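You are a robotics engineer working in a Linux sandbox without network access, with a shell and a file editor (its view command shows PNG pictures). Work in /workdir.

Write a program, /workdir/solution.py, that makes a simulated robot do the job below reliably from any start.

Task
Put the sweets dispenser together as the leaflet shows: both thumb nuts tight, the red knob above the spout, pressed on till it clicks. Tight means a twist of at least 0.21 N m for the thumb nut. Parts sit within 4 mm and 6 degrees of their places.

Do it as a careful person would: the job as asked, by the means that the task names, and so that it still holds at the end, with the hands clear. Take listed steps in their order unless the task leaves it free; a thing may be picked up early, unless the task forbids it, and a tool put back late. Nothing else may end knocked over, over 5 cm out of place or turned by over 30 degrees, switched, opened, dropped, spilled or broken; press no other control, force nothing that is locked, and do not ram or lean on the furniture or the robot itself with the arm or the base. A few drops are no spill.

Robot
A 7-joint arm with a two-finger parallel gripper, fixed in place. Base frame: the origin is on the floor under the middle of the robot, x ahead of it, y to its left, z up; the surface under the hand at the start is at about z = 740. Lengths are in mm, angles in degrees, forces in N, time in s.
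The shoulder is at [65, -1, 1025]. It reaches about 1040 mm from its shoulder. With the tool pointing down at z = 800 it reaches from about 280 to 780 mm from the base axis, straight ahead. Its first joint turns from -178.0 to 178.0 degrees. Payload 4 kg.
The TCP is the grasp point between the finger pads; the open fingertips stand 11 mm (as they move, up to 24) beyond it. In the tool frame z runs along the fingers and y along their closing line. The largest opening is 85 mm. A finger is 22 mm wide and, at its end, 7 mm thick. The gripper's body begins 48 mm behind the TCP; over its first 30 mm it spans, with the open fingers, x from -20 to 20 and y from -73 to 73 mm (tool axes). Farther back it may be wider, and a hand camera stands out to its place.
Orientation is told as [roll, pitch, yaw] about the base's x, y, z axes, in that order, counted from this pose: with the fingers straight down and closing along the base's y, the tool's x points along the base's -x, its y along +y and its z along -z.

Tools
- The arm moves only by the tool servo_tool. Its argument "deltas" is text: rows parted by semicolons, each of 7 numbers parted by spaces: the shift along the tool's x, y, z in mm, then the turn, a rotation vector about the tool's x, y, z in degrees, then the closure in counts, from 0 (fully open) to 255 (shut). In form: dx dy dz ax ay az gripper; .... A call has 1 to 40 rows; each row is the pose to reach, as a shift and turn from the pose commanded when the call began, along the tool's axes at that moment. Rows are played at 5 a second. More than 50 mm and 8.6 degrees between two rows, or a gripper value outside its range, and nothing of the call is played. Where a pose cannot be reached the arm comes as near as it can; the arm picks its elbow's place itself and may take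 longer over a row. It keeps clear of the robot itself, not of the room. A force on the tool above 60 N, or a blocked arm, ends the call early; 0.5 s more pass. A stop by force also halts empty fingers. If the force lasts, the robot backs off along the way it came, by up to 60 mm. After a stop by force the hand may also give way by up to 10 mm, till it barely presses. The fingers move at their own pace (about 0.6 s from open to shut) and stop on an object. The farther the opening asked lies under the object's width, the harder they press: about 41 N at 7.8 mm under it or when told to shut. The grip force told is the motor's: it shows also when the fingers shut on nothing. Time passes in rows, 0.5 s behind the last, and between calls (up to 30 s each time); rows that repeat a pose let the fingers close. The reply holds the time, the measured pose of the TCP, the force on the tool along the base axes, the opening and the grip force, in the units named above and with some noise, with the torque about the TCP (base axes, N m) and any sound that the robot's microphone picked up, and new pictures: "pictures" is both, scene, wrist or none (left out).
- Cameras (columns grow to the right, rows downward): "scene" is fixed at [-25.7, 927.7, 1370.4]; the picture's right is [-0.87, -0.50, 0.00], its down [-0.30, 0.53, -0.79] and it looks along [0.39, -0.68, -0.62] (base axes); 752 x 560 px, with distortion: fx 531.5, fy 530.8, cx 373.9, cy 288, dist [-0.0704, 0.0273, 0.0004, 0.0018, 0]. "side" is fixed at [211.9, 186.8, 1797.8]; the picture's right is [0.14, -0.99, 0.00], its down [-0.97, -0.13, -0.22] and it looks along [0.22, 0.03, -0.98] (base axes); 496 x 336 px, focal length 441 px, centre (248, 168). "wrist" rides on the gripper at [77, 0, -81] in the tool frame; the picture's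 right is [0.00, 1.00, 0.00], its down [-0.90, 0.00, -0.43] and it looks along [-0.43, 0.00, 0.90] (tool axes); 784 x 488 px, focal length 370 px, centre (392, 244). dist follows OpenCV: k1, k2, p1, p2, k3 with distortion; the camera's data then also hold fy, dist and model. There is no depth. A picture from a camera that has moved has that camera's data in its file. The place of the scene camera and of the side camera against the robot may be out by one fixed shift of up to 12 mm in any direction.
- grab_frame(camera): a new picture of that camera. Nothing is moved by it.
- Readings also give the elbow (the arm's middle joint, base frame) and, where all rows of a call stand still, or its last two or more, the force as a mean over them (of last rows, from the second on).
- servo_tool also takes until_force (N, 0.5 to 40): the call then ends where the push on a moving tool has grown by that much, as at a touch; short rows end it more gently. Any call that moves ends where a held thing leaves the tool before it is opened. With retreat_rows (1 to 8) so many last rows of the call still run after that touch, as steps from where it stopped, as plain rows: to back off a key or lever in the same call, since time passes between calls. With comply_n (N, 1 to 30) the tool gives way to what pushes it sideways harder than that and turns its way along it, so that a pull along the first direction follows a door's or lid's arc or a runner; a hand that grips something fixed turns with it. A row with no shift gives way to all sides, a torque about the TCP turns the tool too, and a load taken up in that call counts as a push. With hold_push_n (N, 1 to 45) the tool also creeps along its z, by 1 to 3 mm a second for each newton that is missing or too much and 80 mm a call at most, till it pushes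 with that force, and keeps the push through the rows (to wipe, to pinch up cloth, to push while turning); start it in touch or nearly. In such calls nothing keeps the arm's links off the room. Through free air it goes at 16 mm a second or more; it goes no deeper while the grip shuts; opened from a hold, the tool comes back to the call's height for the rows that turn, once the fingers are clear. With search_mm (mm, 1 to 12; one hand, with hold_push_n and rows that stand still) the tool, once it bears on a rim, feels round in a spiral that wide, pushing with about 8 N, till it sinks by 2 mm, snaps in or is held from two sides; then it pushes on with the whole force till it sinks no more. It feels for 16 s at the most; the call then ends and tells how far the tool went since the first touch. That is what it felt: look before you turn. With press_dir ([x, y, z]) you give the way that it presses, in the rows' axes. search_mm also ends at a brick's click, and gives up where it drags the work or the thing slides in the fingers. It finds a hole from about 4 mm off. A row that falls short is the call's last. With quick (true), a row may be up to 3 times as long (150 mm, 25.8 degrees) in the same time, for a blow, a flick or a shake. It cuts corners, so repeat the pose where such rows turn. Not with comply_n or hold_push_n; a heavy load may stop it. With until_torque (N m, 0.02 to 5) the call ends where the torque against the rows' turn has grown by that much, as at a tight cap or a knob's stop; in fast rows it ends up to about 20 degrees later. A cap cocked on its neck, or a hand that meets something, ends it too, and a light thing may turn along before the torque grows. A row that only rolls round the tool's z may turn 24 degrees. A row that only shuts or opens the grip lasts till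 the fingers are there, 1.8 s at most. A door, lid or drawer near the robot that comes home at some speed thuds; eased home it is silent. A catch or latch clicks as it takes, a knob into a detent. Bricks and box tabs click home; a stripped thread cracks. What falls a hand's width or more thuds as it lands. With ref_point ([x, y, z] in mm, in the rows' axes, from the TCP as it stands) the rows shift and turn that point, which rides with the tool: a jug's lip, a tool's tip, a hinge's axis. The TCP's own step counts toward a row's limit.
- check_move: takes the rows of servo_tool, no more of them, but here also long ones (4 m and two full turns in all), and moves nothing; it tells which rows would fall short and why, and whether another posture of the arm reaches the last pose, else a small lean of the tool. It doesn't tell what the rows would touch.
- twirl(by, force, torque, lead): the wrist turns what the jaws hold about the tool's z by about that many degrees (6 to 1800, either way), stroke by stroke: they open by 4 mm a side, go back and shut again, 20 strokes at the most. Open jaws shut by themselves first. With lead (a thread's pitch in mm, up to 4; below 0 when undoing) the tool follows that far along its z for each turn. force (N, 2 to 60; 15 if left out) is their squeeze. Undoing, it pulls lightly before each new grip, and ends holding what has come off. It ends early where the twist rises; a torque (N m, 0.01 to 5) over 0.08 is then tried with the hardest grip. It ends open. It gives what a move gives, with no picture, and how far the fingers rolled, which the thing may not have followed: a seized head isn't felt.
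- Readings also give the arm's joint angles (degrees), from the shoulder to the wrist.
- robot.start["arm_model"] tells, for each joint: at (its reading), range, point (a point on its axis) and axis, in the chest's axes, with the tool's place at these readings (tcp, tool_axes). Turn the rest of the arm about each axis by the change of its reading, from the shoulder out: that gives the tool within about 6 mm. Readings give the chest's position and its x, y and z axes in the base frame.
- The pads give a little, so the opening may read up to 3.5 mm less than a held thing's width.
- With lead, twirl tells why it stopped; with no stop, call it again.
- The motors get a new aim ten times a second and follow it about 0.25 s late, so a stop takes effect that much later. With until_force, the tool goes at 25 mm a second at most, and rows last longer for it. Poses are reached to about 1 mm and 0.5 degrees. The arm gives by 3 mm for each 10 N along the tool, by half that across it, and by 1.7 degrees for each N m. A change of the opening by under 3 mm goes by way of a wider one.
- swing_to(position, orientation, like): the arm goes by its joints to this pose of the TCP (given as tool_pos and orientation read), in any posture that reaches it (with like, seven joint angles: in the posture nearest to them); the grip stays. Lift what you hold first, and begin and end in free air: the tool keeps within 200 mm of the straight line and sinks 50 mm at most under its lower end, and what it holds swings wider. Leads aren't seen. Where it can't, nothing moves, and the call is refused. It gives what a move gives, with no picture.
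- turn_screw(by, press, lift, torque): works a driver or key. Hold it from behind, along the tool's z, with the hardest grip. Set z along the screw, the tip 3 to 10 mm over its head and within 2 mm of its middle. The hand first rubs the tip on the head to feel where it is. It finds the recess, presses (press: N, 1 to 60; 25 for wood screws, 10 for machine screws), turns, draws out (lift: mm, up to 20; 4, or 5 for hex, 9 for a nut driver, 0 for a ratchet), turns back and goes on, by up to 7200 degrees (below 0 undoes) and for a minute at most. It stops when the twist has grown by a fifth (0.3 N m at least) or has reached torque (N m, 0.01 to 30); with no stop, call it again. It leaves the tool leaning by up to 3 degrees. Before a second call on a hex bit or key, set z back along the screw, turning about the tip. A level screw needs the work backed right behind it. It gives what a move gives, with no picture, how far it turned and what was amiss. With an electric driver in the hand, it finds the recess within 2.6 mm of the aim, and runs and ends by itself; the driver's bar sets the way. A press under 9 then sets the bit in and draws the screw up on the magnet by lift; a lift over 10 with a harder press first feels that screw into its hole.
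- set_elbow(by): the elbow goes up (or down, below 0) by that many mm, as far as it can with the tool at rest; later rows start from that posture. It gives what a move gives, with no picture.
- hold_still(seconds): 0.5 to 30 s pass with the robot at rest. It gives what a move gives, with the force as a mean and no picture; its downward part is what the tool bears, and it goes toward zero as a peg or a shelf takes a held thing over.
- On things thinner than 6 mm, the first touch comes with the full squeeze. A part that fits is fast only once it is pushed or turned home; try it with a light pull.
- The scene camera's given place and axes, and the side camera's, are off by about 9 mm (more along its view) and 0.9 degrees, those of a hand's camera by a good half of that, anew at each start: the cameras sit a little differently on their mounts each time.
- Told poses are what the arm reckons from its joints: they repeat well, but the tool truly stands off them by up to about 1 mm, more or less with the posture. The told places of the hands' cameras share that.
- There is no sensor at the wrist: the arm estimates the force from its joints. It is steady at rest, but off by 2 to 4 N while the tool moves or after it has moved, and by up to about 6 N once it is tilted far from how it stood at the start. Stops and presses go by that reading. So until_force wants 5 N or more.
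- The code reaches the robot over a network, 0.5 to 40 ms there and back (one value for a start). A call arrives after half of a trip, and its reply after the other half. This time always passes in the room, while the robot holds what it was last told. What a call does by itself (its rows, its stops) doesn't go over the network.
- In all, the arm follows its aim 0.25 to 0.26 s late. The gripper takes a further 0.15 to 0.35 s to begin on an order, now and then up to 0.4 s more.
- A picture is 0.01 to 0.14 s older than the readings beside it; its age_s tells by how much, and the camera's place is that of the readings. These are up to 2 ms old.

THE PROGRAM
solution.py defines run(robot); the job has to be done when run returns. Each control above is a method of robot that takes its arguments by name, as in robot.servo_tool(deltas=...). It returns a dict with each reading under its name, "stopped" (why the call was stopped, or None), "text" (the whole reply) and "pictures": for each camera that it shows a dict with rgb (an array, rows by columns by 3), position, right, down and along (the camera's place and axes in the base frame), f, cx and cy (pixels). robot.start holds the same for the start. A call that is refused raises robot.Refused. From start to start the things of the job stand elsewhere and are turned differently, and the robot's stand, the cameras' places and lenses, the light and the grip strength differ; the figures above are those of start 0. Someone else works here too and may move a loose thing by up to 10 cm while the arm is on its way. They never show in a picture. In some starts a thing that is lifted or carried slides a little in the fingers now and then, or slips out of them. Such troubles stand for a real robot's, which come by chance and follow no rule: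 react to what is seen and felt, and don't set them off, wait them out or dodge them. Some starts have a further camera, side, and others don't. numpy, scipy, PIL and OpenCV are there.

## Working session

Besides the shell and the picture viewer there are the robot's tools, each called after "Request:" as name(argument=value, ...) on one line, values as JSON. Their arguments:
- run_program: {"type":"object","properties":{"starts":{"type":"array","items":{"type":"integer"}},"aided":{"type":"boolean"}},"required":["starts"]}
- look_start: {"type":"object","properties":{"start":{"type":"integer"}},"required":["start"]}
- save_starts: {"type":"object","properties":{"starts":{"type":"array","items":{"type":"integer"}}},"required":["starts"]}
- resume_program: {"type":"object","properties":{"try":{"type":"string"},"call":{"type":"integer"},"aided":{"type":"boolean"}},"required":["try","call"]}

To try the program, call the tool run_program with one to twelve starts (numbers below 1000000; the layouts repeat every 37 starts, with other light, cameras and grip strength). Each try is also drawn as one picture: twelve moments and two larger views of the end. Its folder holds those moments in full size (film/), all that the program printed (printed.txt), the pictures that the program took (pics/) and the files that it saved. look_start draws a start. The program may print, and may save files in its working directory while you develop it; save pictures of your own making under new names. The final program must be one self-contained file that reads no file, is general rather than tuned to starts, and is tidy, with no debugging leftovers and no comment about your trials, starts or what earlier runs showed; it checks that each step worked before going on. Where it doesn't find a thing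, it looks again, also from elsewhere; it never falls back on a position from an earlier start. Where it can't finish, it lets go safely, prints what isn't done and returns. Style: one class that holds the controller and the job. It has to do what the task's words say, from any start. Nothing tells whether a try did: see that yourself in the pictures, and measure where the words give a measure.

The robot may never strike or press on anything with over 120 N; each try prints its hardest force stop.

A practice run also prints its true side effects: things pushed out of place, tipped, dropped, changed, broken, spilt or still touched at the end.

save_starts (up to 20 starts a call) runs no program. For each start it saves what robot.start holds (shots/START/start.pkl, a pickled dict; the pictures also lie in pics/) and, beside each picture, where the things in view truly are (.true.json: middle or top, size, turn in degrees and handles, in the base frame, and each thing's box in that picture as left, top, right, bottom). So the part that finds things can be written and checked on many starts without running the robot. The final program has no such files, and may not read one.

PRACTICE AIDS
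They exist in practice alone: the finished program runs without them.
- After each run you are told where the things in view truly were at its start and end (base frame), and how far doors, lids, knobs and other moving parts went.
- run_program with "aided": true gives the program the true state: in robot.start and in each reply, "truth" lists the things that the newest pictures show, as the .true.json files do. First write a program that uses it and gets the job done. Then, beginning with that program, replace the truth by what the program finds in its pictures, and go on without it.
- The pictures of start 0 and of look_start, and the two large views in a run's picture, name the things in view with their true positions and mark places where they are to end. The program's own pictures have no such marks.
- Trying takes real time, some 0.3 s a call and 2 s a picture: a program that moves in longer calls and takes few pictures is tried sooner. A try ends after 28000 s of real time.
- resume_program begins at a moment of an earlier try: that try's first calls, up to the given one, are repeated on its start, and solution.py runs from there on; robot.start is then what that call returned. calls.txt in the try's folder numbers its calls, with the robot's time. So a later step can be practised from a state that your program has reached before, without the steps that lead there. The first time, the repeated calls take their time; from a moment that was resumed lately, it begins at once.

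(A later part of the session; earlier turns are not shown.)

```bash
cd /workdir && ls dev dev/src && wc -l dev/src/*.py
```

```text
dev:
a.png
b0.png
b1.png
b2.png
base.py
build.py
core.py
crop.py
e1.py
e2.py
e3.py
e4.py
e5.py
ed.py
g1.py
g2.py
g3.py
g4.py
g5.py
g6.pkl
g6.py
g7.py
geo.py
harness.py
js.py
kin.py
lay.py
ld.py
m.png
m1.png
m1.py
m10.py
m11.py
m12.py
m2.py
m3.py
m4.py
m5.py
m6.py
m7.py
m8.py
m9.py
mont.py
mount9.npy
o1.txt
o2.txt
ortho.py
ov.py
reach.py
sheet.py
sheet0.png
sheet12.png
sheet24.png
sheet36.png
src
src_ctx2
src_ctx3
src_ctx4
src_ctx5
stat.py
t.py
t10.py
t11.py
t12.py
t13.py
t14.py
t15.py
t16.py
t2.py
t3.py
t4.py
t5.py
t6.py
t7.py
t8.py
t9.py
tri.py
v1.py
vis.py

dev/src:
p1.py
p1b.py
p2.py
p3.py
p4.py
p4b.py
p5.py
p6.py
  318 dev/src/p1.py
   81 dev/src/p1b.py
  152 dev/src/p2.py
  302 dev/src/p3.py
   86 dev/src/p4.py
  170 dev/src/p4b.py
  219 dev/src/p5.py
  177 dev/src/p6.py
 1505 total
```

```bash
cd /workdir && cat dev/src/p1.py dev/src/p1b.py
```

```text
"""Put the sweets dispenser together with a 7-joint arm and its wrist camera.

Every part has a model of convex solids.  The models' edges are fitted to the
pictures to find the parts, on the table and in the fingers; their solids keep
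the hand clear of things.  Lengths are in mm and angles in degrees; a pose is a
4 x 4 matrix.
"""
import math
from contextlib import suppress
from functools import lru_cache
from itertools import product
from types import SimpleNamespace as Record

import cv2
import numpy as np
from numpy.linalg import inv, norm
from scipy.spatial import ConvexHull
from scipy.spatial.transform import Rotation

X, Y, Z = np.eye(3)
DOWN = np.diag([-1.0, 1.0, -1.0])       # the tool's axes at orientation [0, 0, 0]
TABLE = 740.0
MAST = np.array([-55.0, 175.0])         # where the mast on the robot's own pedestal stands
REACH = 1300                            # how far from the base the table is charted
OPEN = 85.2                             # the largest opening of the fingers
STROKE = 33.0                           # how far the hand can roll either way beside the hopper
SNUG = 0.14                             # the twist in N m that tells that a nut bears on the hopper
FIRM = 0.38                             # the twist to which the nuts are tightened
LEANING = np.array([[1, 0, 0, 0], [0, 0.9962, -0.0872, 0],     # the ticket's pose in its rest
                    [0, 0.0872, 0.9962, 5], [0, 0, 0, 1]])
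WIDE = (12, 8, 6, 4, 3, 2, 2)           # how far edges are looked for, in pixels, round by round
NARROW = (6, 4, 3, 2, 2)
CAMERA = np.array([[0, -0.9031, -0.4295, 77],   # the wrist camera's pose in the tool frame
                   [1, 0, 0, 0], [0, -0.4295, 0.9031, -81], [0, 0, 0, 1]])


# ---------------------------------------------------------------- poses

def rot(vector):
    return Rotation.from_rotvec(vector, degrees=True).as_matrix()


def rotvec(matrix):
    return Rotation.from_matrix(matrix).as_rotvec(degrees=True)


def unit(vectors):
    return vectors / np.maximum(norm(vectors, axis=-1, keepdims=True), 1e-12)


def wrap(angle, period=360):
    return (angle + period / 2) % period - period / 2


def pose(place=(0, 0, 0), axes=np.eye(3)):
    matrix = np.eye(4)
    matrix[:3, :3], matrix[:3, 3] = axes, place
    return matrix


def turn(vector):
    return pose(axes=rot(vector))


def shifted(frame, shift, vector=(0, 0, 0)):
    """The pose moved, and turned about its own origin, along the outer axes."""
    return pose(frame[:3, 3] + shift, rot(vector) @ frame[:3, :3])


def apply(frame, points):
    return np.asarray(points, float) @ frame[:3, :3].T + frame[:3, 3]


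def apart(a, b):
    """The distance and the angle between two poses."""
    return norm(a[:3, 3] - b[:3, 3]), norm(rotvec(a[:3, :3].T @ b[:3, :3]))


def between(a, b, step=40.0, angle=7.0):
    """Evenly spaced poses on the straight way from a to b, without a."""
    shift, vector = b[:3, 3] - a[:3, 3], rotvec(b[:3, :3] @ a[:3, :3].T)
    count = max(1, math.ceil(max(norm(shift) / step, norm(vector) / angle)))
    return [shifted(a, shift * i / count, vector * i / count) for i in range(1, count + 1)]


def bearing(vector):
    return math.degrees(math.atan2(vector[1], vector[0]))


def slant(vector):
    """The angle between a unit vector and the upward vertical."""
    return math.degrees(math.acos(max(-1, min(1, vector[2]))))


def lean_and_yaw(tool):
    """Split the tool's orientation into a yaw with the fingers down, followed by a lean."""
    axis = np.cross(-Z, tool[:3, 2])
    lean = unit(axis) * math.degrees(math.atan2(norm(axis), -tool[2, 2]))
    return lean, bearing((rot(-lean) @ tool[:3, :3] @ DOWN)[:, 0])


# ---------------------------------------------------------------- solids

def box(x0, x1, y0, y1, z0, z1):
    return np.array(list(product((x0, x1), (y0, y1), (z0, z1))), float)


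def level(outline, height, axis=2):
    return np.insert(np.array(outline, float), axis, height, axis=1)


def prism(outline, low, high, axis=2):
    return np.vstack([level(outline, low, axis), level(outline, high, axis)])


def circle(radius, x=0.0, corners=24):
    angles = np.arange(corners) * 2 * np.pi / corners
    return np.c_[x + radius * np.cos(angles), radius * np.sin(angles)]


def rectangle(x, y):
    return np.array([[-x, -y], [x, -y], [x, y], [-x, y]], float)


def rounded(x, y, radius):
    arc = circle(radius)[:7] + [x - radius, y - radius]
    return np.vstack([arc, arc[::-1] * [-1, 1], -arc, arc[::-1] * [1, -1]])


def mirrored(*solids, axis=0):
    return [s * np.where(np.arange(3) == axis, sign, 1) for s in solids for sign in (1, -1)]


def walls(x, y, thickness, low, high):
    return (mirrored(box(x - thickness, x, -y, y, low, high))
            + mirrored(box(-x, x, y - thickness, y, low, high), axis=1))


def body(solids):
    """The face planes of convex solids, and where each solid's planes begin."""
    planes = [np.unique(ConvexHull(s).equations.round(5), axis=0) for s in solids]
    return np.vstack(planes), np.cumsum([0] + [len(p) for p in planes[:-1]])


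def outside(solid_body, points):
    """How far the points lie outside the body at least; below zero they are inside."""
    planes, first = solid_body
    return np.maximum.reduceat(points @ planes[:, :3].T + planes[:, 3], first, axis=1).min(1)


def hidden(solid_body, points, eye):
    """Which points the body hides from the eye."""
    planes, first = solid_body
    a, b = points @ planes[:, :3].T + planes[:, 3], planes[:, :3] @ eye + planes[:, 3]
    cut = a / np.where(np.abs(a - b) < 1e-9, 1e-9, a - b)
    enter = np.maximum.reduceat(np.where(a > 0, np.where(b > 0, 2, cut), 0), first, axis=1)
    leave = np.minimum.reduceat(np.where((a <= 0) & (b > 0), cut, 1), first, axis=1)
    return (enter < leave).any(1)


def dotted(a, b, gap, *more):
    """Rows of a point and the direction along the line from a to b, each followed by more."""
    count = max(1, round(norm(b - a) / gap))
    return [np.r_[(a + (b - a) * (i + 0.5) / count, unit(b - a)) + more] for i in range(count)]


def edge_rows(solids, gap):
    """Points along the solids' edges, with the direction and the two faces' normals."""
    rows = []
    for solid in solids:
        hull = ConvexHull(solid)
        for face, side in product(range(len(hull.simplices)), range(3)):
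            other = hull.neighbors[face, side]
            normals = hull.equations[face, :3], hull.equations[other, :3]
            if other > face and normals[0] @ normals[1] < 0.9999:
                rows += dotted(*solid[np.delete(hull.simplices[face], side)], gap, *normals)
    return np.array(rows)


def shape(solids, lines=(), plain=(), clear=(), bulk=None, gap=2.5):
    """A model: solids with edges, drawn lines, solids without edges and see-through solids.

    The hand keeps clear of all these solids or, if it is given, of the bulk.
    """
    opaque, whole = body([*solids, *plain]), bulk or [*solids, *plain, *clear]
    rows = edge_rows(solids, gap)
    rows = rows[np.sort(np.unique(rows[:, :3].round(1), axis=0, return_index=True)[1])]
    points, along, left, right = np.split(rows, 4, axis=1)
    angles = (np.arange(24)[:, None, None] + 0.37) * np.pi / 12
    ring = np.cos(angles) * left + np.sin(angles) * np.cross(along, left)
    free = np.array([outside(opaque, points + 0.2 * ray) > 1e-3 for ray in ring])
    smooth = (left * right).sum(1) > 0.93       # such an edge shows only as an outline
    rows = np.c_[points, along, unit((ring * free[..., None]).sum(0)),
                 rows[:, 6:] * smooth[:, None]]
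    rows = list(rows[free.any(0) & (smooth | (np.abs(free.sum(0) - 12) > 1))])
    for line in lines:
        for a, b in zip(line, np.roll(line, 1, 0)):
            rows += dotted(a, b, gap, Z if a[2] > 1 else -Z, np.zeros(6))
    points, along, out, left, right = np.split(np.array(rows), 5, axis=1)
    rim = np.vstack([edge_rows(whole, 3 * gap)[:, :3], *whole])
    rim = rim[np.unique((rim / 3).round(), axis=0, return_index=True)[1]]
    middle = (rim.min(0) + rim.max(0)) / 2
    return Record(points=points, along=along, out=out, left=left, right=right, opaque=opaque,
                  solids=[*solids, *plain], whole=body(whole), rim=rim, middle=middle,
                  radius=norm(rim - middle, axis=1).max())


def room(shape_a, pose_a, shape_b, pose_b):
    """How much room there is between two posed shapes at least."""
    frame = inv(pose_b) @ pose_a
    rough = outside(shape_b.whole, apply(frame, [shape_a.middle]))[0] - shape_a.radius
    if rough > 60:
        return rough
    return min(outside(shape_b.whole, apply(frame, shape_a.rim)).min(),
               outside(shape_a.whole, apply(inv(frame), shape_b.rim)).min())


# ---------------------------------------------------------------- the hand and the things

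def fingertip(opening):
    """How far the fingertips stand beyond the TCP."""
    return math.sqrt(57.5 ** 2 - (37 - (OPEN - opening) / 2) ** 2) - 33.5


@lru_cache(maxsize=None)
def hand_shape(opening):
    """The gripper with its camera and the wrist, in the tool frame."""
    y, tip, share = opening / 2, fingertip(opening), opening / OPEN
    knuckle = -64 - 24 * share
    pad = box(-11, 11, y, y + 7.5, tip - 38, tip)
    back = box(-8, 8, y + 7, y + 14.5, tip - 38, tip - 4)
    finger = np.vstack([box(-12, 12, y + 6, y + 16, tip - 40, tip - 32),
                        box(-14, 14, y + 16, y + 31, tip - 58, tip - 46)])
    links = np.vstack([box(-19.5, 19.5, y + 18, y + 31, tip - 58, tip - 45),
                       box(-19.5, 19.5, 7, 63 + 10 * share, knuckle - 7, knuckle + 7),
                       box(-19.5, 19.5, 7, 37, -95, -70)])
    mounts = [box(62, 102, -20, 20, -115, -75), box(30, 85, -47, 47, -160, -110),
              box(-62, -30, -18, 18, -125, -81)]
    wrist = [prism(circle(38, corners=12), -140, -78), prism(circle(49, corners=12), -360, -140)]
    return shape(mirrored(pad, axis=1), plain=mirrored(back, finger, links, axis=1),
                 clear=mounts + wrist, gap=4)


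def stand_shape():
    """Origin on the table under the pocket, x along the posts, the spout towards -y."""
    return shape([box(-40, 40, -40, 40, 10.2, 70), *walls(40, 40, 8.5, 70, 78.9),
                  *[w - 98 * Y for w in walls(49.9, 30.4, 3.3, 10.2, 15.7)],
                  *mirrored(prism(circle(7.9, 97), 10.2, 123.3),
                            prism(circle(2.9, 97), 123.3, 134.2))],
                 lines=[level(rectangle(20, 20), 70), level(rectangle(113.2, 86.8) - [0, 43.8], 10.2)],
                 plain=[box(-115, 115, -132.5, 44.5, 0, 10.2), box(-22, 22, -71, -38, 38, 60)])


def dish_shape():
    return shape([prism(rounded(44.7, 25.2, 9.2), 2.7, 21.2)],
                 lines=[level(rounded(43.5, 24, 8), 21.2)], plain=[box(-40, 40, -21, 21, 0, 3)],
                 bulk=[*walls(45, 25.5, 2, 0, 21.2), box(-45, 45, -25.5, 25.5, 0, 2.5)])


def housing_shape():
    """The slots for the wheel's shaft are in the walls at +y and -y."""
    side = prism([[25, 0], [29, 0], [29, 53], [27, 53], [25, 49.8]], -29, 29, 1)
    cheek = prism([[4.5, 0], [25, 0], [25, 53], [7.8, 53], [4.5, 46.7]], 25, 29, 1)
    sill = box(-5.5, 5.5, 25, 29, 0, 25.5)
    return shape(mirrored(side, *mirrored(cheek, axis=1)) + mirrored(sill, axis=1), gap=2)


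def wheel_shape():
    """Origin amid the paddles, one of them upright, the long end of the shaft towards -y."""
    half = np.array([[21, -20.5], [21, 20.5], [18, 23.5], [-18, 23.5]])
    blade = prism(np.vstack([half, -half]), -1.55, 1.55)
    shaft = np.vstack([prism(circle(4), -50.2, 33, 1), prism(circle(2.5), -52.2, -50.2, 1)])
    return shape([blade @ rot(angle * Y) for angle in (30, 90, 150)] + [shaft], gap=1.5)


def hopper_shape():
    return shape(walls(29, 29, 3, 0, 12)
                 + mirrored(box(29, 109.9, -20, 20, 0, 4.8), box(43, 52, -12, 12, 40, 45)),
                 lines=[*mirrored(level(circle(3.75, 97, 16), 4.8)),
                        level(rectangle(54.8, 28.7), 114), level(rectangle(52.5, 26.4), 114)],
                 clear=[box(-55, 55, -29, 29, 12, 39), *walls(55, 29, 2.5, 39, 114.6)])


def baffle_shape():
    roof = prism([[-20, 0], [20, 0], [20, 2.6], [0, 16], [-20, 2.6]], -24.5, 24.5, 1)
    return shape([roof, box(-50.5, 50.5, -5, 5, 0, 6), prism(circle(3.7), 5, 39.5),
                  box(-6.6, 6.6, -11.6, 11.6, 38.5, 59.7)], gap=2)


def lid_shape():
    return shape([box(-56.7, 56.7, -30.6, 30.6, 9, 11.7), *walls(41, 7.2, 3.5, 11.7, 27.9)],
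                 plain=[box(-51, 51, -25, 25, 0, 9)], gap=2)


def nut_shape():
    return shape([prism(circle(13), 3.3, 14.8), prism(circle(10), 0, 3.3)],
                 lines=[level(circle(3.1, corners=12), z) for z in (0, 14.8)])


def knob_shape():
    """The bore opens at z = 0."""
    return shape([prism(circle(16.4), 0.2, 23.4)], lines=[level(circle(4.2), 0.2)])


def ticket_shape():
    return shape([box(-35, 35, -1.55, 1.55, 0, 50)], gap=1.5)


def rest_shape(*ticket):
    blocks = mirrored(box(-30, 30, 2.5, 18, 0, 16), axis=1)
    return shape([*blocks, *ticket], bulk=blocks, gap=1.5)


def easel_shape():
    """The leaflet leans back towards +y."""
    board = prism([[-96.5, 0], [-94, 0], [96.5, 262], [96.5, 265]], -210, 210, 0)
    base = box(-210, 210, -96.5, 96.5, 0, 2)
    return shape([board], plain=[base], bulk=[np.vstack([board, base])], gap=8)


def pinch(centre, axis, width, opening, depths, cost=0):
    """Grips from all round whose pads close along the axis, the tips so deep beyond the centre."""
    grips = []
    for side, lean, depth in product((1, -1), range(0, 360, 15), depths):
        ahead = rot(lean * axis) @ (-X if axis[2] else -Z)
        tool = pose(centre + ahead * (depth - fingertip(width)),
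                    np.c_[np.cross(side * axis, ahead), side * axis, ahead])
        grips.append(Record(tool=tool, width=width, opening=opening,
                            cost=cost + 4 * (depths[0] - depth)))
    return grips


def resting_poses(model, turns):
    """The different ways in which a model can lie on the table, the steadiest first."""
    planes = np.unique(ConvexHull(model.rim).equations.round(4), axis=0)
    centre = np.average([s.mean(0) for s in model.solids], 0,
                        [ConvexHull(s).volume for s in model.solids])
    heights = -(planes @ [*centre, 1])
    found = []
    for height, plane in sorted(zip(heights, planes), key=lambda pair: pair[0]):
        up = -plane[:3]
        if ((planes @ [*(centre - height * up), 1]).max() < 0.05
                and all(f[2, :3] @ spin[:3, :3] @ up < 0.96 for f in found for spin in turns)):
            side = unit(np.cross(Y if abs(up[1]) < 0.9 else Z, up))
            found.append(pose((TABLE - plane[3]) * Z, np.array([side, np.cross(up, side), up])))
    return found


def mismatch(thing, a, b):
    """The distance and the angle between two poses of a thing, as far as its shape tells."""
    middle = pose(thing.shape.middle)
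    return min((apart(a @ spin @ middle, b @ middle) for spin in thing.turns), key=lambda gap: gap[1])


def catalogue():
    """The things, the parts among them in the leaflet's order.

    turns leave a thing's shape as it is; seat is a part's place in the stand's frame, way_in the
    length of its last straight way there, and base the thing that receives it.
    """
    def thing(name, model, colour, turns=180 * Z, seat=np.eye(4), way_in=0, base='stand', grips=()):
        grips = [g for g in grips
                 if all(room(hand_shape(g.opening), g.tool @ pose(-back * Z), model, np.eye(4)) > 1.5
                        for back in (0, 15, 40))]
        turns = [turn(i * turns) for i in range(round(360 / norm(turns)))]
        rests = resting_poses(model, turns)
        usual = rests[0] if name == 'wheel' else pose(TABLE * Z)
        return name, Record(name=name, shape=model, colour=colour, turns=turns, seat=seat,
                            way_in=way_in, base=base, grips=grips, rests=rests, usual=usual,
                            pose=None, fell=False, done=False)

    nut_grips = pinch(9.5 * Z, Y, 27.5, 46, (4.5, 1, -2))
    return dict([
        thing('stand', stand_shape(), 'any', 360 * Z),
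        thing('leaflet', easel_shape(), 'any', 360 * Z),
        thing('rest', rest_shape(), 'any'),
        thing('rest with ticket', rest_shape(apply(LEANING, ticket_shape().solids[0])), 'any', 360 * Z),
        thing('dish', dish_shape(), 'any', seat=pose([0, -98, 10.2]), way_in=6,
              grips=pinch([0, -24.5, 15], Y, 2, 22, (7, 3, -1))
              + pinch([44, 0, 15], X, 2, 22, (7, 3, -1), 40) + pinch(12 * Z, Y, 51, 70, (6, 0), 60)),
        thing('housing', housing_shape(), 'any', seat=pose(70 * Z), way_in=9,
              grips=pinch(36 * Z, X, 58, 78, (12, 4)) + pinch(36 * Z, Y, 58, 78, (12, 4), 10)),
        thing('wheel', wheel_shape(), 'blue', 60 * Y, pose(99.5 * Z), 45, 'housing',
              pinch(16 * Z, X, 3, 11, (4.5, 2, 0))),
        thing('hopper', hopper_shape(), 'red', seat=pose(123.3 * Z), way_in=12,
              grips=pinch(100 * Z, Y, 58, 80, (15, 8))
              + pinch([53.7, 0, 104], X, 2.5, 24, (16, 8, 0), 60)),
        thing('left nut', nut_shape(), 'yellow', 30 * Z, pose([-97, 0, 128.1]), 7, grips=nut_grips),
        thing('right nut', nut_shape(), 'yellow', 30 * Z, pose([97, 0, 128.1], rot(180 * Z)), 7,
              grips=nut_grips),
        thing('knob', knob_shape(), 'red', 30 * Z, pose([0, -35, 99.5], rot(90 * X)), 19, 'wheel',
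              pinch(13 * Z, Y, 33, 52, (9, 5, 1))),
        thing('baffle', baffle_shape(), 'yellow', seat=pose(168.3 * Z), way_in=71, base='hopper',
              grips=pinch(50 * Z, X, 13.4, 34, (10, 5, 0)) + pinch(50 * Z, Y, 23.8, 40, (10, 5, 0), 30)
              + pinch(8 * Z, Y, 49, 68, (5, 0), 80)),
        thing('lid', lid_shape(), 'red', seat=pose(230.3 * Z), way_in=9, base='hopper',
              grips=pinch(21 * Z, Y, 14.6, 36, (7, 3, -1)) + pinch(10 * Z, Y, 61.5, 80, (8, 3), 80)),
        thing('ticket', ticket_shape(), 'any', seat=pose(242.3 * Z), way_in=17, base='lid',
              grips=pinch(38 * Z, Y, 3, 26, (11, 6, 0)))])
```

```bash
cd /workdir && cat dev/src/p3.py
```

```text
class Assembler:
    """The controller of the arm and the job that it does."""

    def __init__(self, robot):
        self.robot = robot
        self.closure = 0
        self.clicked = False        # whether the knob was last heard to snap on, not to pop off
        self.bias = np.zeros(3)     # what the camera's told place adds to the tool's told place
        self.note(robot.start)
        model, chest = robot.start['arm_model'], np.array(robot.start['chest axes']).T
        self.limits = np.array(model['range'])
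        self.home = Record(joints=np.array(model['at']), tool=self.tool,
                           axes=unit(np.array(model['axis']) @ chest.T),
                           points=np.array(model['point']) @ chest.T + robot.start['chest position'])
        points = self.home.points
        self.shoulder = np.r_[points[0, :2], points[1, 2]]
        self.upper_arm, self.forearm = norm(points[3] - points[1]), norm(points[5] - points[3])
        self.hand_length = norm(self.tool[:3, 3] - points[5])
        self.mount = np.eye(4)      # the wrist camera's true pose in its told frame
        self.things = catalogue()
        self.table = np.zeros((260, 260), np.uint8)     # the cells of 10 mm seen to be table top
        self.edges = np.zeros((0, 3))                   # the lines round these cells
        self.walls = np.zeros((0, 3))                   # those that the arm must stay within
        self.stand_lost = False
        self.held = None            # the thing in the fingers
        self.hold = None            # its pose in the tool frame
        self.grip = Record(width=OPEN)
        self.least = 0.0            # the opening under which the fingers are empty
        self.strength = 0.0         # the force of their hardest grip

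    # ------------------------------------------------------------ kinematics

    def forward(self, joints):
        """For rows of joint angles: the tool's places and axes, the joints' axes and places."""
        count = len(joints)
        axes, shift = np.tile(np.eye(3), (count, 1, 1)), np.zeros((count, 3))
        hinges, places = np.zeros((2, count, 7, 3))
        for i, (axis, point) in enumerate(zip(self.home.axes, self.home.points)):
            hinges[:, i], places[:, i] = axes @ axis, axes @ point + shift
            axes = axes @ rot((joints[:, i, None] - self.home.joints[i]) * axis)
            shift = places[:, i] - axes @ point
        return axes @ self.home.tool[:3, 3] + shift, axes @ self.home.tool[:3, :3], hinges, places

    def stretch(self, tool):
        """The vector from the shoulder to the wrist."""
        return tool[:3, 3] - self.hand_length * tool[:3, 2] - self.shoulder

    def posture(self, tool):
        """The cost and the joint angles of the best posture for a tool pose; inf if it has none."""
        a, b, stretch = self.upper_arm, self.forearm, self.stretch(tool)
        length = norm(stretch)
        if not 245 < length < a + b - 4:
            return math.inf, None
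        swivels = np.array([0, -20, 20, -40, 40, -60, 60])
        ahead, swivel = stretch / length, np.radians(swivels)[:, None]
        up, rise = unit(Z - ahead * ahead[2]), math.acos((a * a + length ** 2 - b * b) / (2 * a * length))
        upper = math.cos(rise) * ahead + math.sin(rise) * (np.cos(swivel) * up
                                                           + np.sin(swivel) * np.cross(ahead, up))
        fore = (stretch - a * upper) / b
        hinge = unit(np.cross(upper, fore))

        def euler(m):
            angles = np.degrees(np.c_[np.arctan2(m[:, 1, 2], m[:, 0, 2]),
                                      np.arccos(np.clip(m[:, 2, 2], -1, 1)),
                                      np.arctan2(m[:, 2, 1], -m[:, 2, 0])])
            return angles, angles * [1, -1, 1] + [180, 0, 180]

        shoulder = euler(np.stack([np.cross(hinge, upper), hinge, upper], 2))
        wrist = euler(np.stack([np.cross(hinge, fore), hinge, fore], 1) @ tool[:3, :3] @ rot(180 * Z))
        elbow = np.degrees(np.arccos((upper * fore).sum(1)))
        joints = wrap(np.vstack([np.c_[s * [1, 1, -1], elbow, w * [-1, 1, -1]]
                                 for s in shoulder for w in wrist]))
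        for _ in range(5):
            place, axes, hinges, places = self.forward(joints)
            error = np.c_[(tool[:3, 3] - place) / 300,
                          np.radians(rotvec(tool[:3, :3] @ axes.transpose(0, 2, 1)))]
            rates = np.concatenate([np.cross(hinges, place[:, None] - places) / 300, hinges], 2)
            damped = rates.transpose(0, 2, 1) @ rates + 1e-4 * np.eye(6)
            joints = wrap(joints + np.degrees(rates @ np.linalg.solve(damped, error[..., None]))[..., 0])
        play = np.minimum(joints - self.limits[:, 0], self.limits[:, 1] - joints)
        cost = (np.tile(np.abs(swivels), 4) + (np.maximum(0, 25 - play) ** 2).sum(1) / 10
                + 0.3 * np.abs(joints[:, 4]) + 0.2 * np.abs(joints[:, 2]) + 0.05 * np.abs(joints[:, 6]))
        gap = self.arm_room(places)
        cost += 0.6 * np.maximum(0, 70 - gap)
        cost[(play.min(1) < 4) | (norm(error, axis=1) > 0.01) | (gap < 5)] = math.inf
        return cost.min(), joints[cost.argmin()]

    def within_reach(self, tool, longest):
        """The pose, moved level towards or away from the shoulder as far as the arm needs."""
        stretch = self.stretch(tool)
        span = [math.sqrt(max(length ** 2 - stretch[2] ** 2, 200 ** 2)) for length in (260, longest)]
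        flat = stretch * [1, 1, 0]
        return shifted(tool, unit(flat) * np.clip(norm(flat), *span) - flat)

    # ------------------------------------------------------------ plain moves

    def note(self, reply):
        self.reply = reply
        sounds = str(reply.pop('heard', ''))
        self.clicked = 'pop' not in sounds and (self.clicked or 'snap' in sounds)
        axes = Rotation.from_euler('xyz', reply['orientation'], degrees=True).as_matrix()
        self.tool = pose(reply['tool_pos'] + self.bias, axes @ DOWN)
        self.joints = np.array(reply['joint angles'], float)
        self.opening = float(np.clip(reply['gripper_width'], 0, OPEN))
        return reply

    def rows(self, poses, closures=None):
        steps = [inv(self.tool) @ p for p in poses]
        return '; '.join('%.2f %.2f %.2f %.3f %.3f %.3f %d' % (*s[:3, 3], *rotvec(s[:3, :3]), c)
                         for s, c in zip(steps, closures or [self.closure] * len(poses)))

    def check(self, reply):
        """Note a move's reply, and see that what was held is still there; True if it ran to its end."""
        self.note(reply)
        if self.held and ('left the tool' in reply['text'] or self.opening < self.least):
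            thing, self.held = self.held, None
            thing.pose, thing.fell = self.tool @ self.hold, True
            raise RuntimeError('the %s slipped out of the fingers' % thing.name)
        return not reply['stopped'] and 'out of reach' not in reply['text']

    def play(self, poses, closures=None, **options):
        return self.check(self.robot.servo_tool(deltas=self.rows(poses, closures), **options))

    def follow(self, path):
        """Go through the poses in free air; True if the last one was reached."""
        poses = [p for a, b in zip([self.tool, *path], path) for p in between(a, b)]
        for first in range(0, len(poses), 18):
            part = poses[first:first + 18]
            if not self.play(between(self.tool, part[0]) + part[1:] + part[-1:]):
                return False
        return True

    def move(self, tool, exact=False):
        """Go straight to the pose; with exact, take out what error is left."""
        done = self.follow([tool])
        for _ in range(3 * (done and exact)):
            shift, angle = apart(self.tool, tool)
            if shift < 0.2 and angle < 0.12:
                break
            self.play([tool] * 2)
        return done

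    def feel(self, tool, force=7, step=2.0):
        """Go slowly towards the pose till something is touched; True if nothing was."""
        while True:
            poses = between(self.tool, tool, step, 2)
            if not self.play(poses[:40], until_force=force):
                return False
            if len(poses) <= 40:
                return True

    def fingers(self, opening):
        self.closure = round(255 * (1 - min(opening, OPEN) / OPEN))
        self.play([self.tool] * 3)

    # ------------------------------------------------------------ moves that keep clear

    def hand(self, opening=None):
        return hand_shape(round(self.opening if opening is None else opening))

    def placed(self, *but):
        """The things whose poses are known, without the held one and those named."""
        names = [thing.name for thing in (self.held, *but) if thing]
        return [t for t in self.things.values() if t.pose is not None and t.name not in names]

    def wall_room(self, points):
        return -(points[:, :2] @ self.walls[:, :2].T + self.walls[:, 2]).max(1, initial=-math.inf)

    def off_table(self, spot):
        return (self.edges @ [*spot[:2], 1]).max()

    def arm_room(self, places):
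        """For rows of the joints' places: the room that the upper arm and the forearm have."""
        points = np.vstack([np.linspace(places[:, i], places[:, i + 2], 7) for i in (1, 3)])
        points = points.reshape(-1, 3)
        gaps = [norm(points[:, :2] - MAST, axis=1) - 30, self.wall_room(points) - 35]
        gaps += [outside(t.shape.whole, apply(inv(t.pose), points)) for t in self.placed()
                 if t.name in ('leaflet', 'hopper')]
        return np.min(gaps, 0).reshape(-1, len(places)).min(0) - 50

    def room_for(self, model, frame, things):
        """The room between a posed model and the table, what lies round it, and the things."""
        rim = apply(frame, model.rim)
        poles = [norm(rim[:, :2] - pole, axis=1).min() - 50 for pole in (MAST, self.shoulder[:2])]
        return min(rim[:, 2].min() - TABLE, self.wall_room(rim).min(), *poles,
                   *(room(model, frame, t.shape, t.pose) for t in things))

    def room_at(self, tool):
        """The room that the hand and what it holds have at a tool pose."""
        movers = [(self.hand(), tool)]
        if self.held:
            movers.append((self.held.shape, tool @ self.hold))
        return min(self.room_for(model, frame, self.placed()) for model, frame in movers)

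    def attainable(self, tool):
        """Whether the arm can hold a pose at ease, with plenty of room round the hand."""
        return self.posture(tool)[0] < 90 and self.room_at(tool) > 35

    def route(self, goal, joints, height):
        """A way up to the height, round the base, and down to the goal."""
        ends = []
        for tool, wrist in ((self.tool, self.joints[6]), (goal, joints[6])):
            (lean, yaw), side = lean_and_yaw(tool), bearing(tool[:3, 3] - self.shoulder)
            ends.append(np.r_[side, norm((tool[:3, 3] - self.shoulder)[:2]), max(height, tool[2, 3]),
                              wrist + wrap(yaw - side - 180 - wrist), rot(-side * Z) @ lean])
        a, b = ends
        span = np.abs(b - a) * [max(a[1], b[1]) / 57, 1, 1, 5, 5, 5, 5]
        level_way = np.linspace(a, b, 2 + int(norm(span) / 35))
        rise, fall = [np.linspace(end, np.r_[end[:2], tool[2, 3], end[3:]],
                                  1 + math.ceil((end[2] - tool[2, 3]) / 35))[1:]
                      for end, tool in ((a, self.tool), (b, goal))]
        longest = max(715, norm(self.stretch(self.tool)), norm(self.stretch(goal)))
        path = []
        for side, radius, z, spin, *lean in [*rise[::-1], *level_way, *fall][1:-1]:
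            axes = rot(side * Z) @ rot(lean) @ rot((spin + 180) * Z) @ DOWN
            place = self.shoulder * [1, 1, 0] + rot(side * Z) @ [radius, 0, z]
            path.append(self.within_reach(pose(place, axes), longest))
        return path + [goal]

    def clear(self, path, ends):
        """Whether the poses keep a margin; less will do near ends, (pose, room), that have less."""
        return all(self.room_at(tool) >= min(30, *(gap - 3 + 0.15 * apart(tool, end)[0]
                                                   for end, gap in ends)) for tool in path)

    def cruising_height(self, goal):
        """A height that clears the loose things, wherever someone may have put them."""
        if norm((goal - self.tool)[:2, 3]) < 50:
            return TABLE
        tops = [apply(t.pose, t.shape.rim)[:, 2].max() for t in self.placed() if t.grips and not t.done]
        hang = apply(self.hold, self.held.shape.rim)[:, 2].max() if self.held else 0
        return max(tops, default=TABLE) + 15 + max(hang, 25)

    def playable(self, path):
        """Whether the arm, choosing its elbow's place itself, gets along the path."""
        thinned = path[::-math.ceil(len(path) / 40)][::-1]
        return 'would fall short' not in self.robot.check_move(deltas=self.rows(thinned))

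    def travel(self, goal, onward=()):
        """Go to the goal without touching anything, in a posture that also reaches onward."""
        cost, joints = self.posture(goal)
        if cost == math.inf:
            raise RuntimeError('a pose is out of reach')
        for count in range(4):
            ends = [(tool, self.room_at(tool)) for tool in (self.tool, goal)]
            heights = np.arange(self.cruising_height(goal), 1300, 25)
            routes = (self.route(goal, joints, height) for height in heights)
            path = next((p for p in routes if self.clear(p, ends)), None)
            if count % 2 == 0 and path and self.playable(path + list(onward)):
                arrived = self.follow(path)
            else:
                steps = self.joint_route(joints, ends, heights[0])
                arrived = steps and all(self.swing(*step) for step in steps) and self.move(goal)
                if not steps:
                    self.rise(min(self.tool[2, 3] + 60, 1100))
            if arrived:
                return
            if self.reply['stopped']:
                raise RuntimeError('the move was stopped: %s' % self.reply['stopped'])
        raise RuntimeError('there is no free way for the arm')

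    def rise(self, height):
        self.move(self.within_reach(shifted(self.tool, max(0, height - self.tool[2, 3]) * Z), 720))

    def joint_way(self, a, b, step):
        """On the straight line of joint angles from a to b: these, the tool's poses, the arm's room."""
        joints = np.linspace(a, b, 2 + int(np.abs(b - a).max() / step))[1:]
        places, axes, _, points = self.forward(joints)
        return joints, [pose(*frame) for frame in zip(places, axes)], self.arm_room(points)

    def joint_route(self, last, ends, height):
        """Joint angles and tool poses on a free way to the last angles, by two raised postures."""
        least = min(5, self.joint_way(self.joints, self.joints, 1)[2][0] - 3)

        def free(a, b, lowest=TABLE):
            _, tools, gaps = self.joint_way(a, b, 4)
            return (gaps.min() > least and min(tool[2, 3] for tool in tools) > lowest
                    and self.clear(tools[::4] + tools, ends))

        def exits(joints):
            raised = [joints - [0, shoulder, 0, elbow, 0, 0, 0]
                      for shoulder, elbow in product((0, 8, 16, 28, 45), (0, 12, 25, 45))]
            return [other for other in raised if other[3] > 15 and free(joints, other)]

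        pairs = sorted(product(exits(self.joints), exits(last)),
                       key=lambda pair: norm(np.diff([self.joints, *pair, last], axis=0), axis=1).sum())
        for first, second in pairs:
            if free(first, second, height - 10):
                corners = [self.joints, first, second, last]
                return [step for a, b in zip(corners, corners[1:]) if norm(b - a)
                        for step in zip(*self.joint_way(a, b, 45)[:2])]
        return []

    def swing(self, joints, tool):
        angles = Rotation.from_matrix(tool[:3, :3] @ DOWN).as_euler('xyz', degrees=True)
        try:
            reply = self.robot.swing_to(position=tool[:3, 3].tolist(), orientation=angles.tolist(),
                                        like=joints.tolist())
        except self.robot.Refused:
            return False
        return self.check(reply)
```

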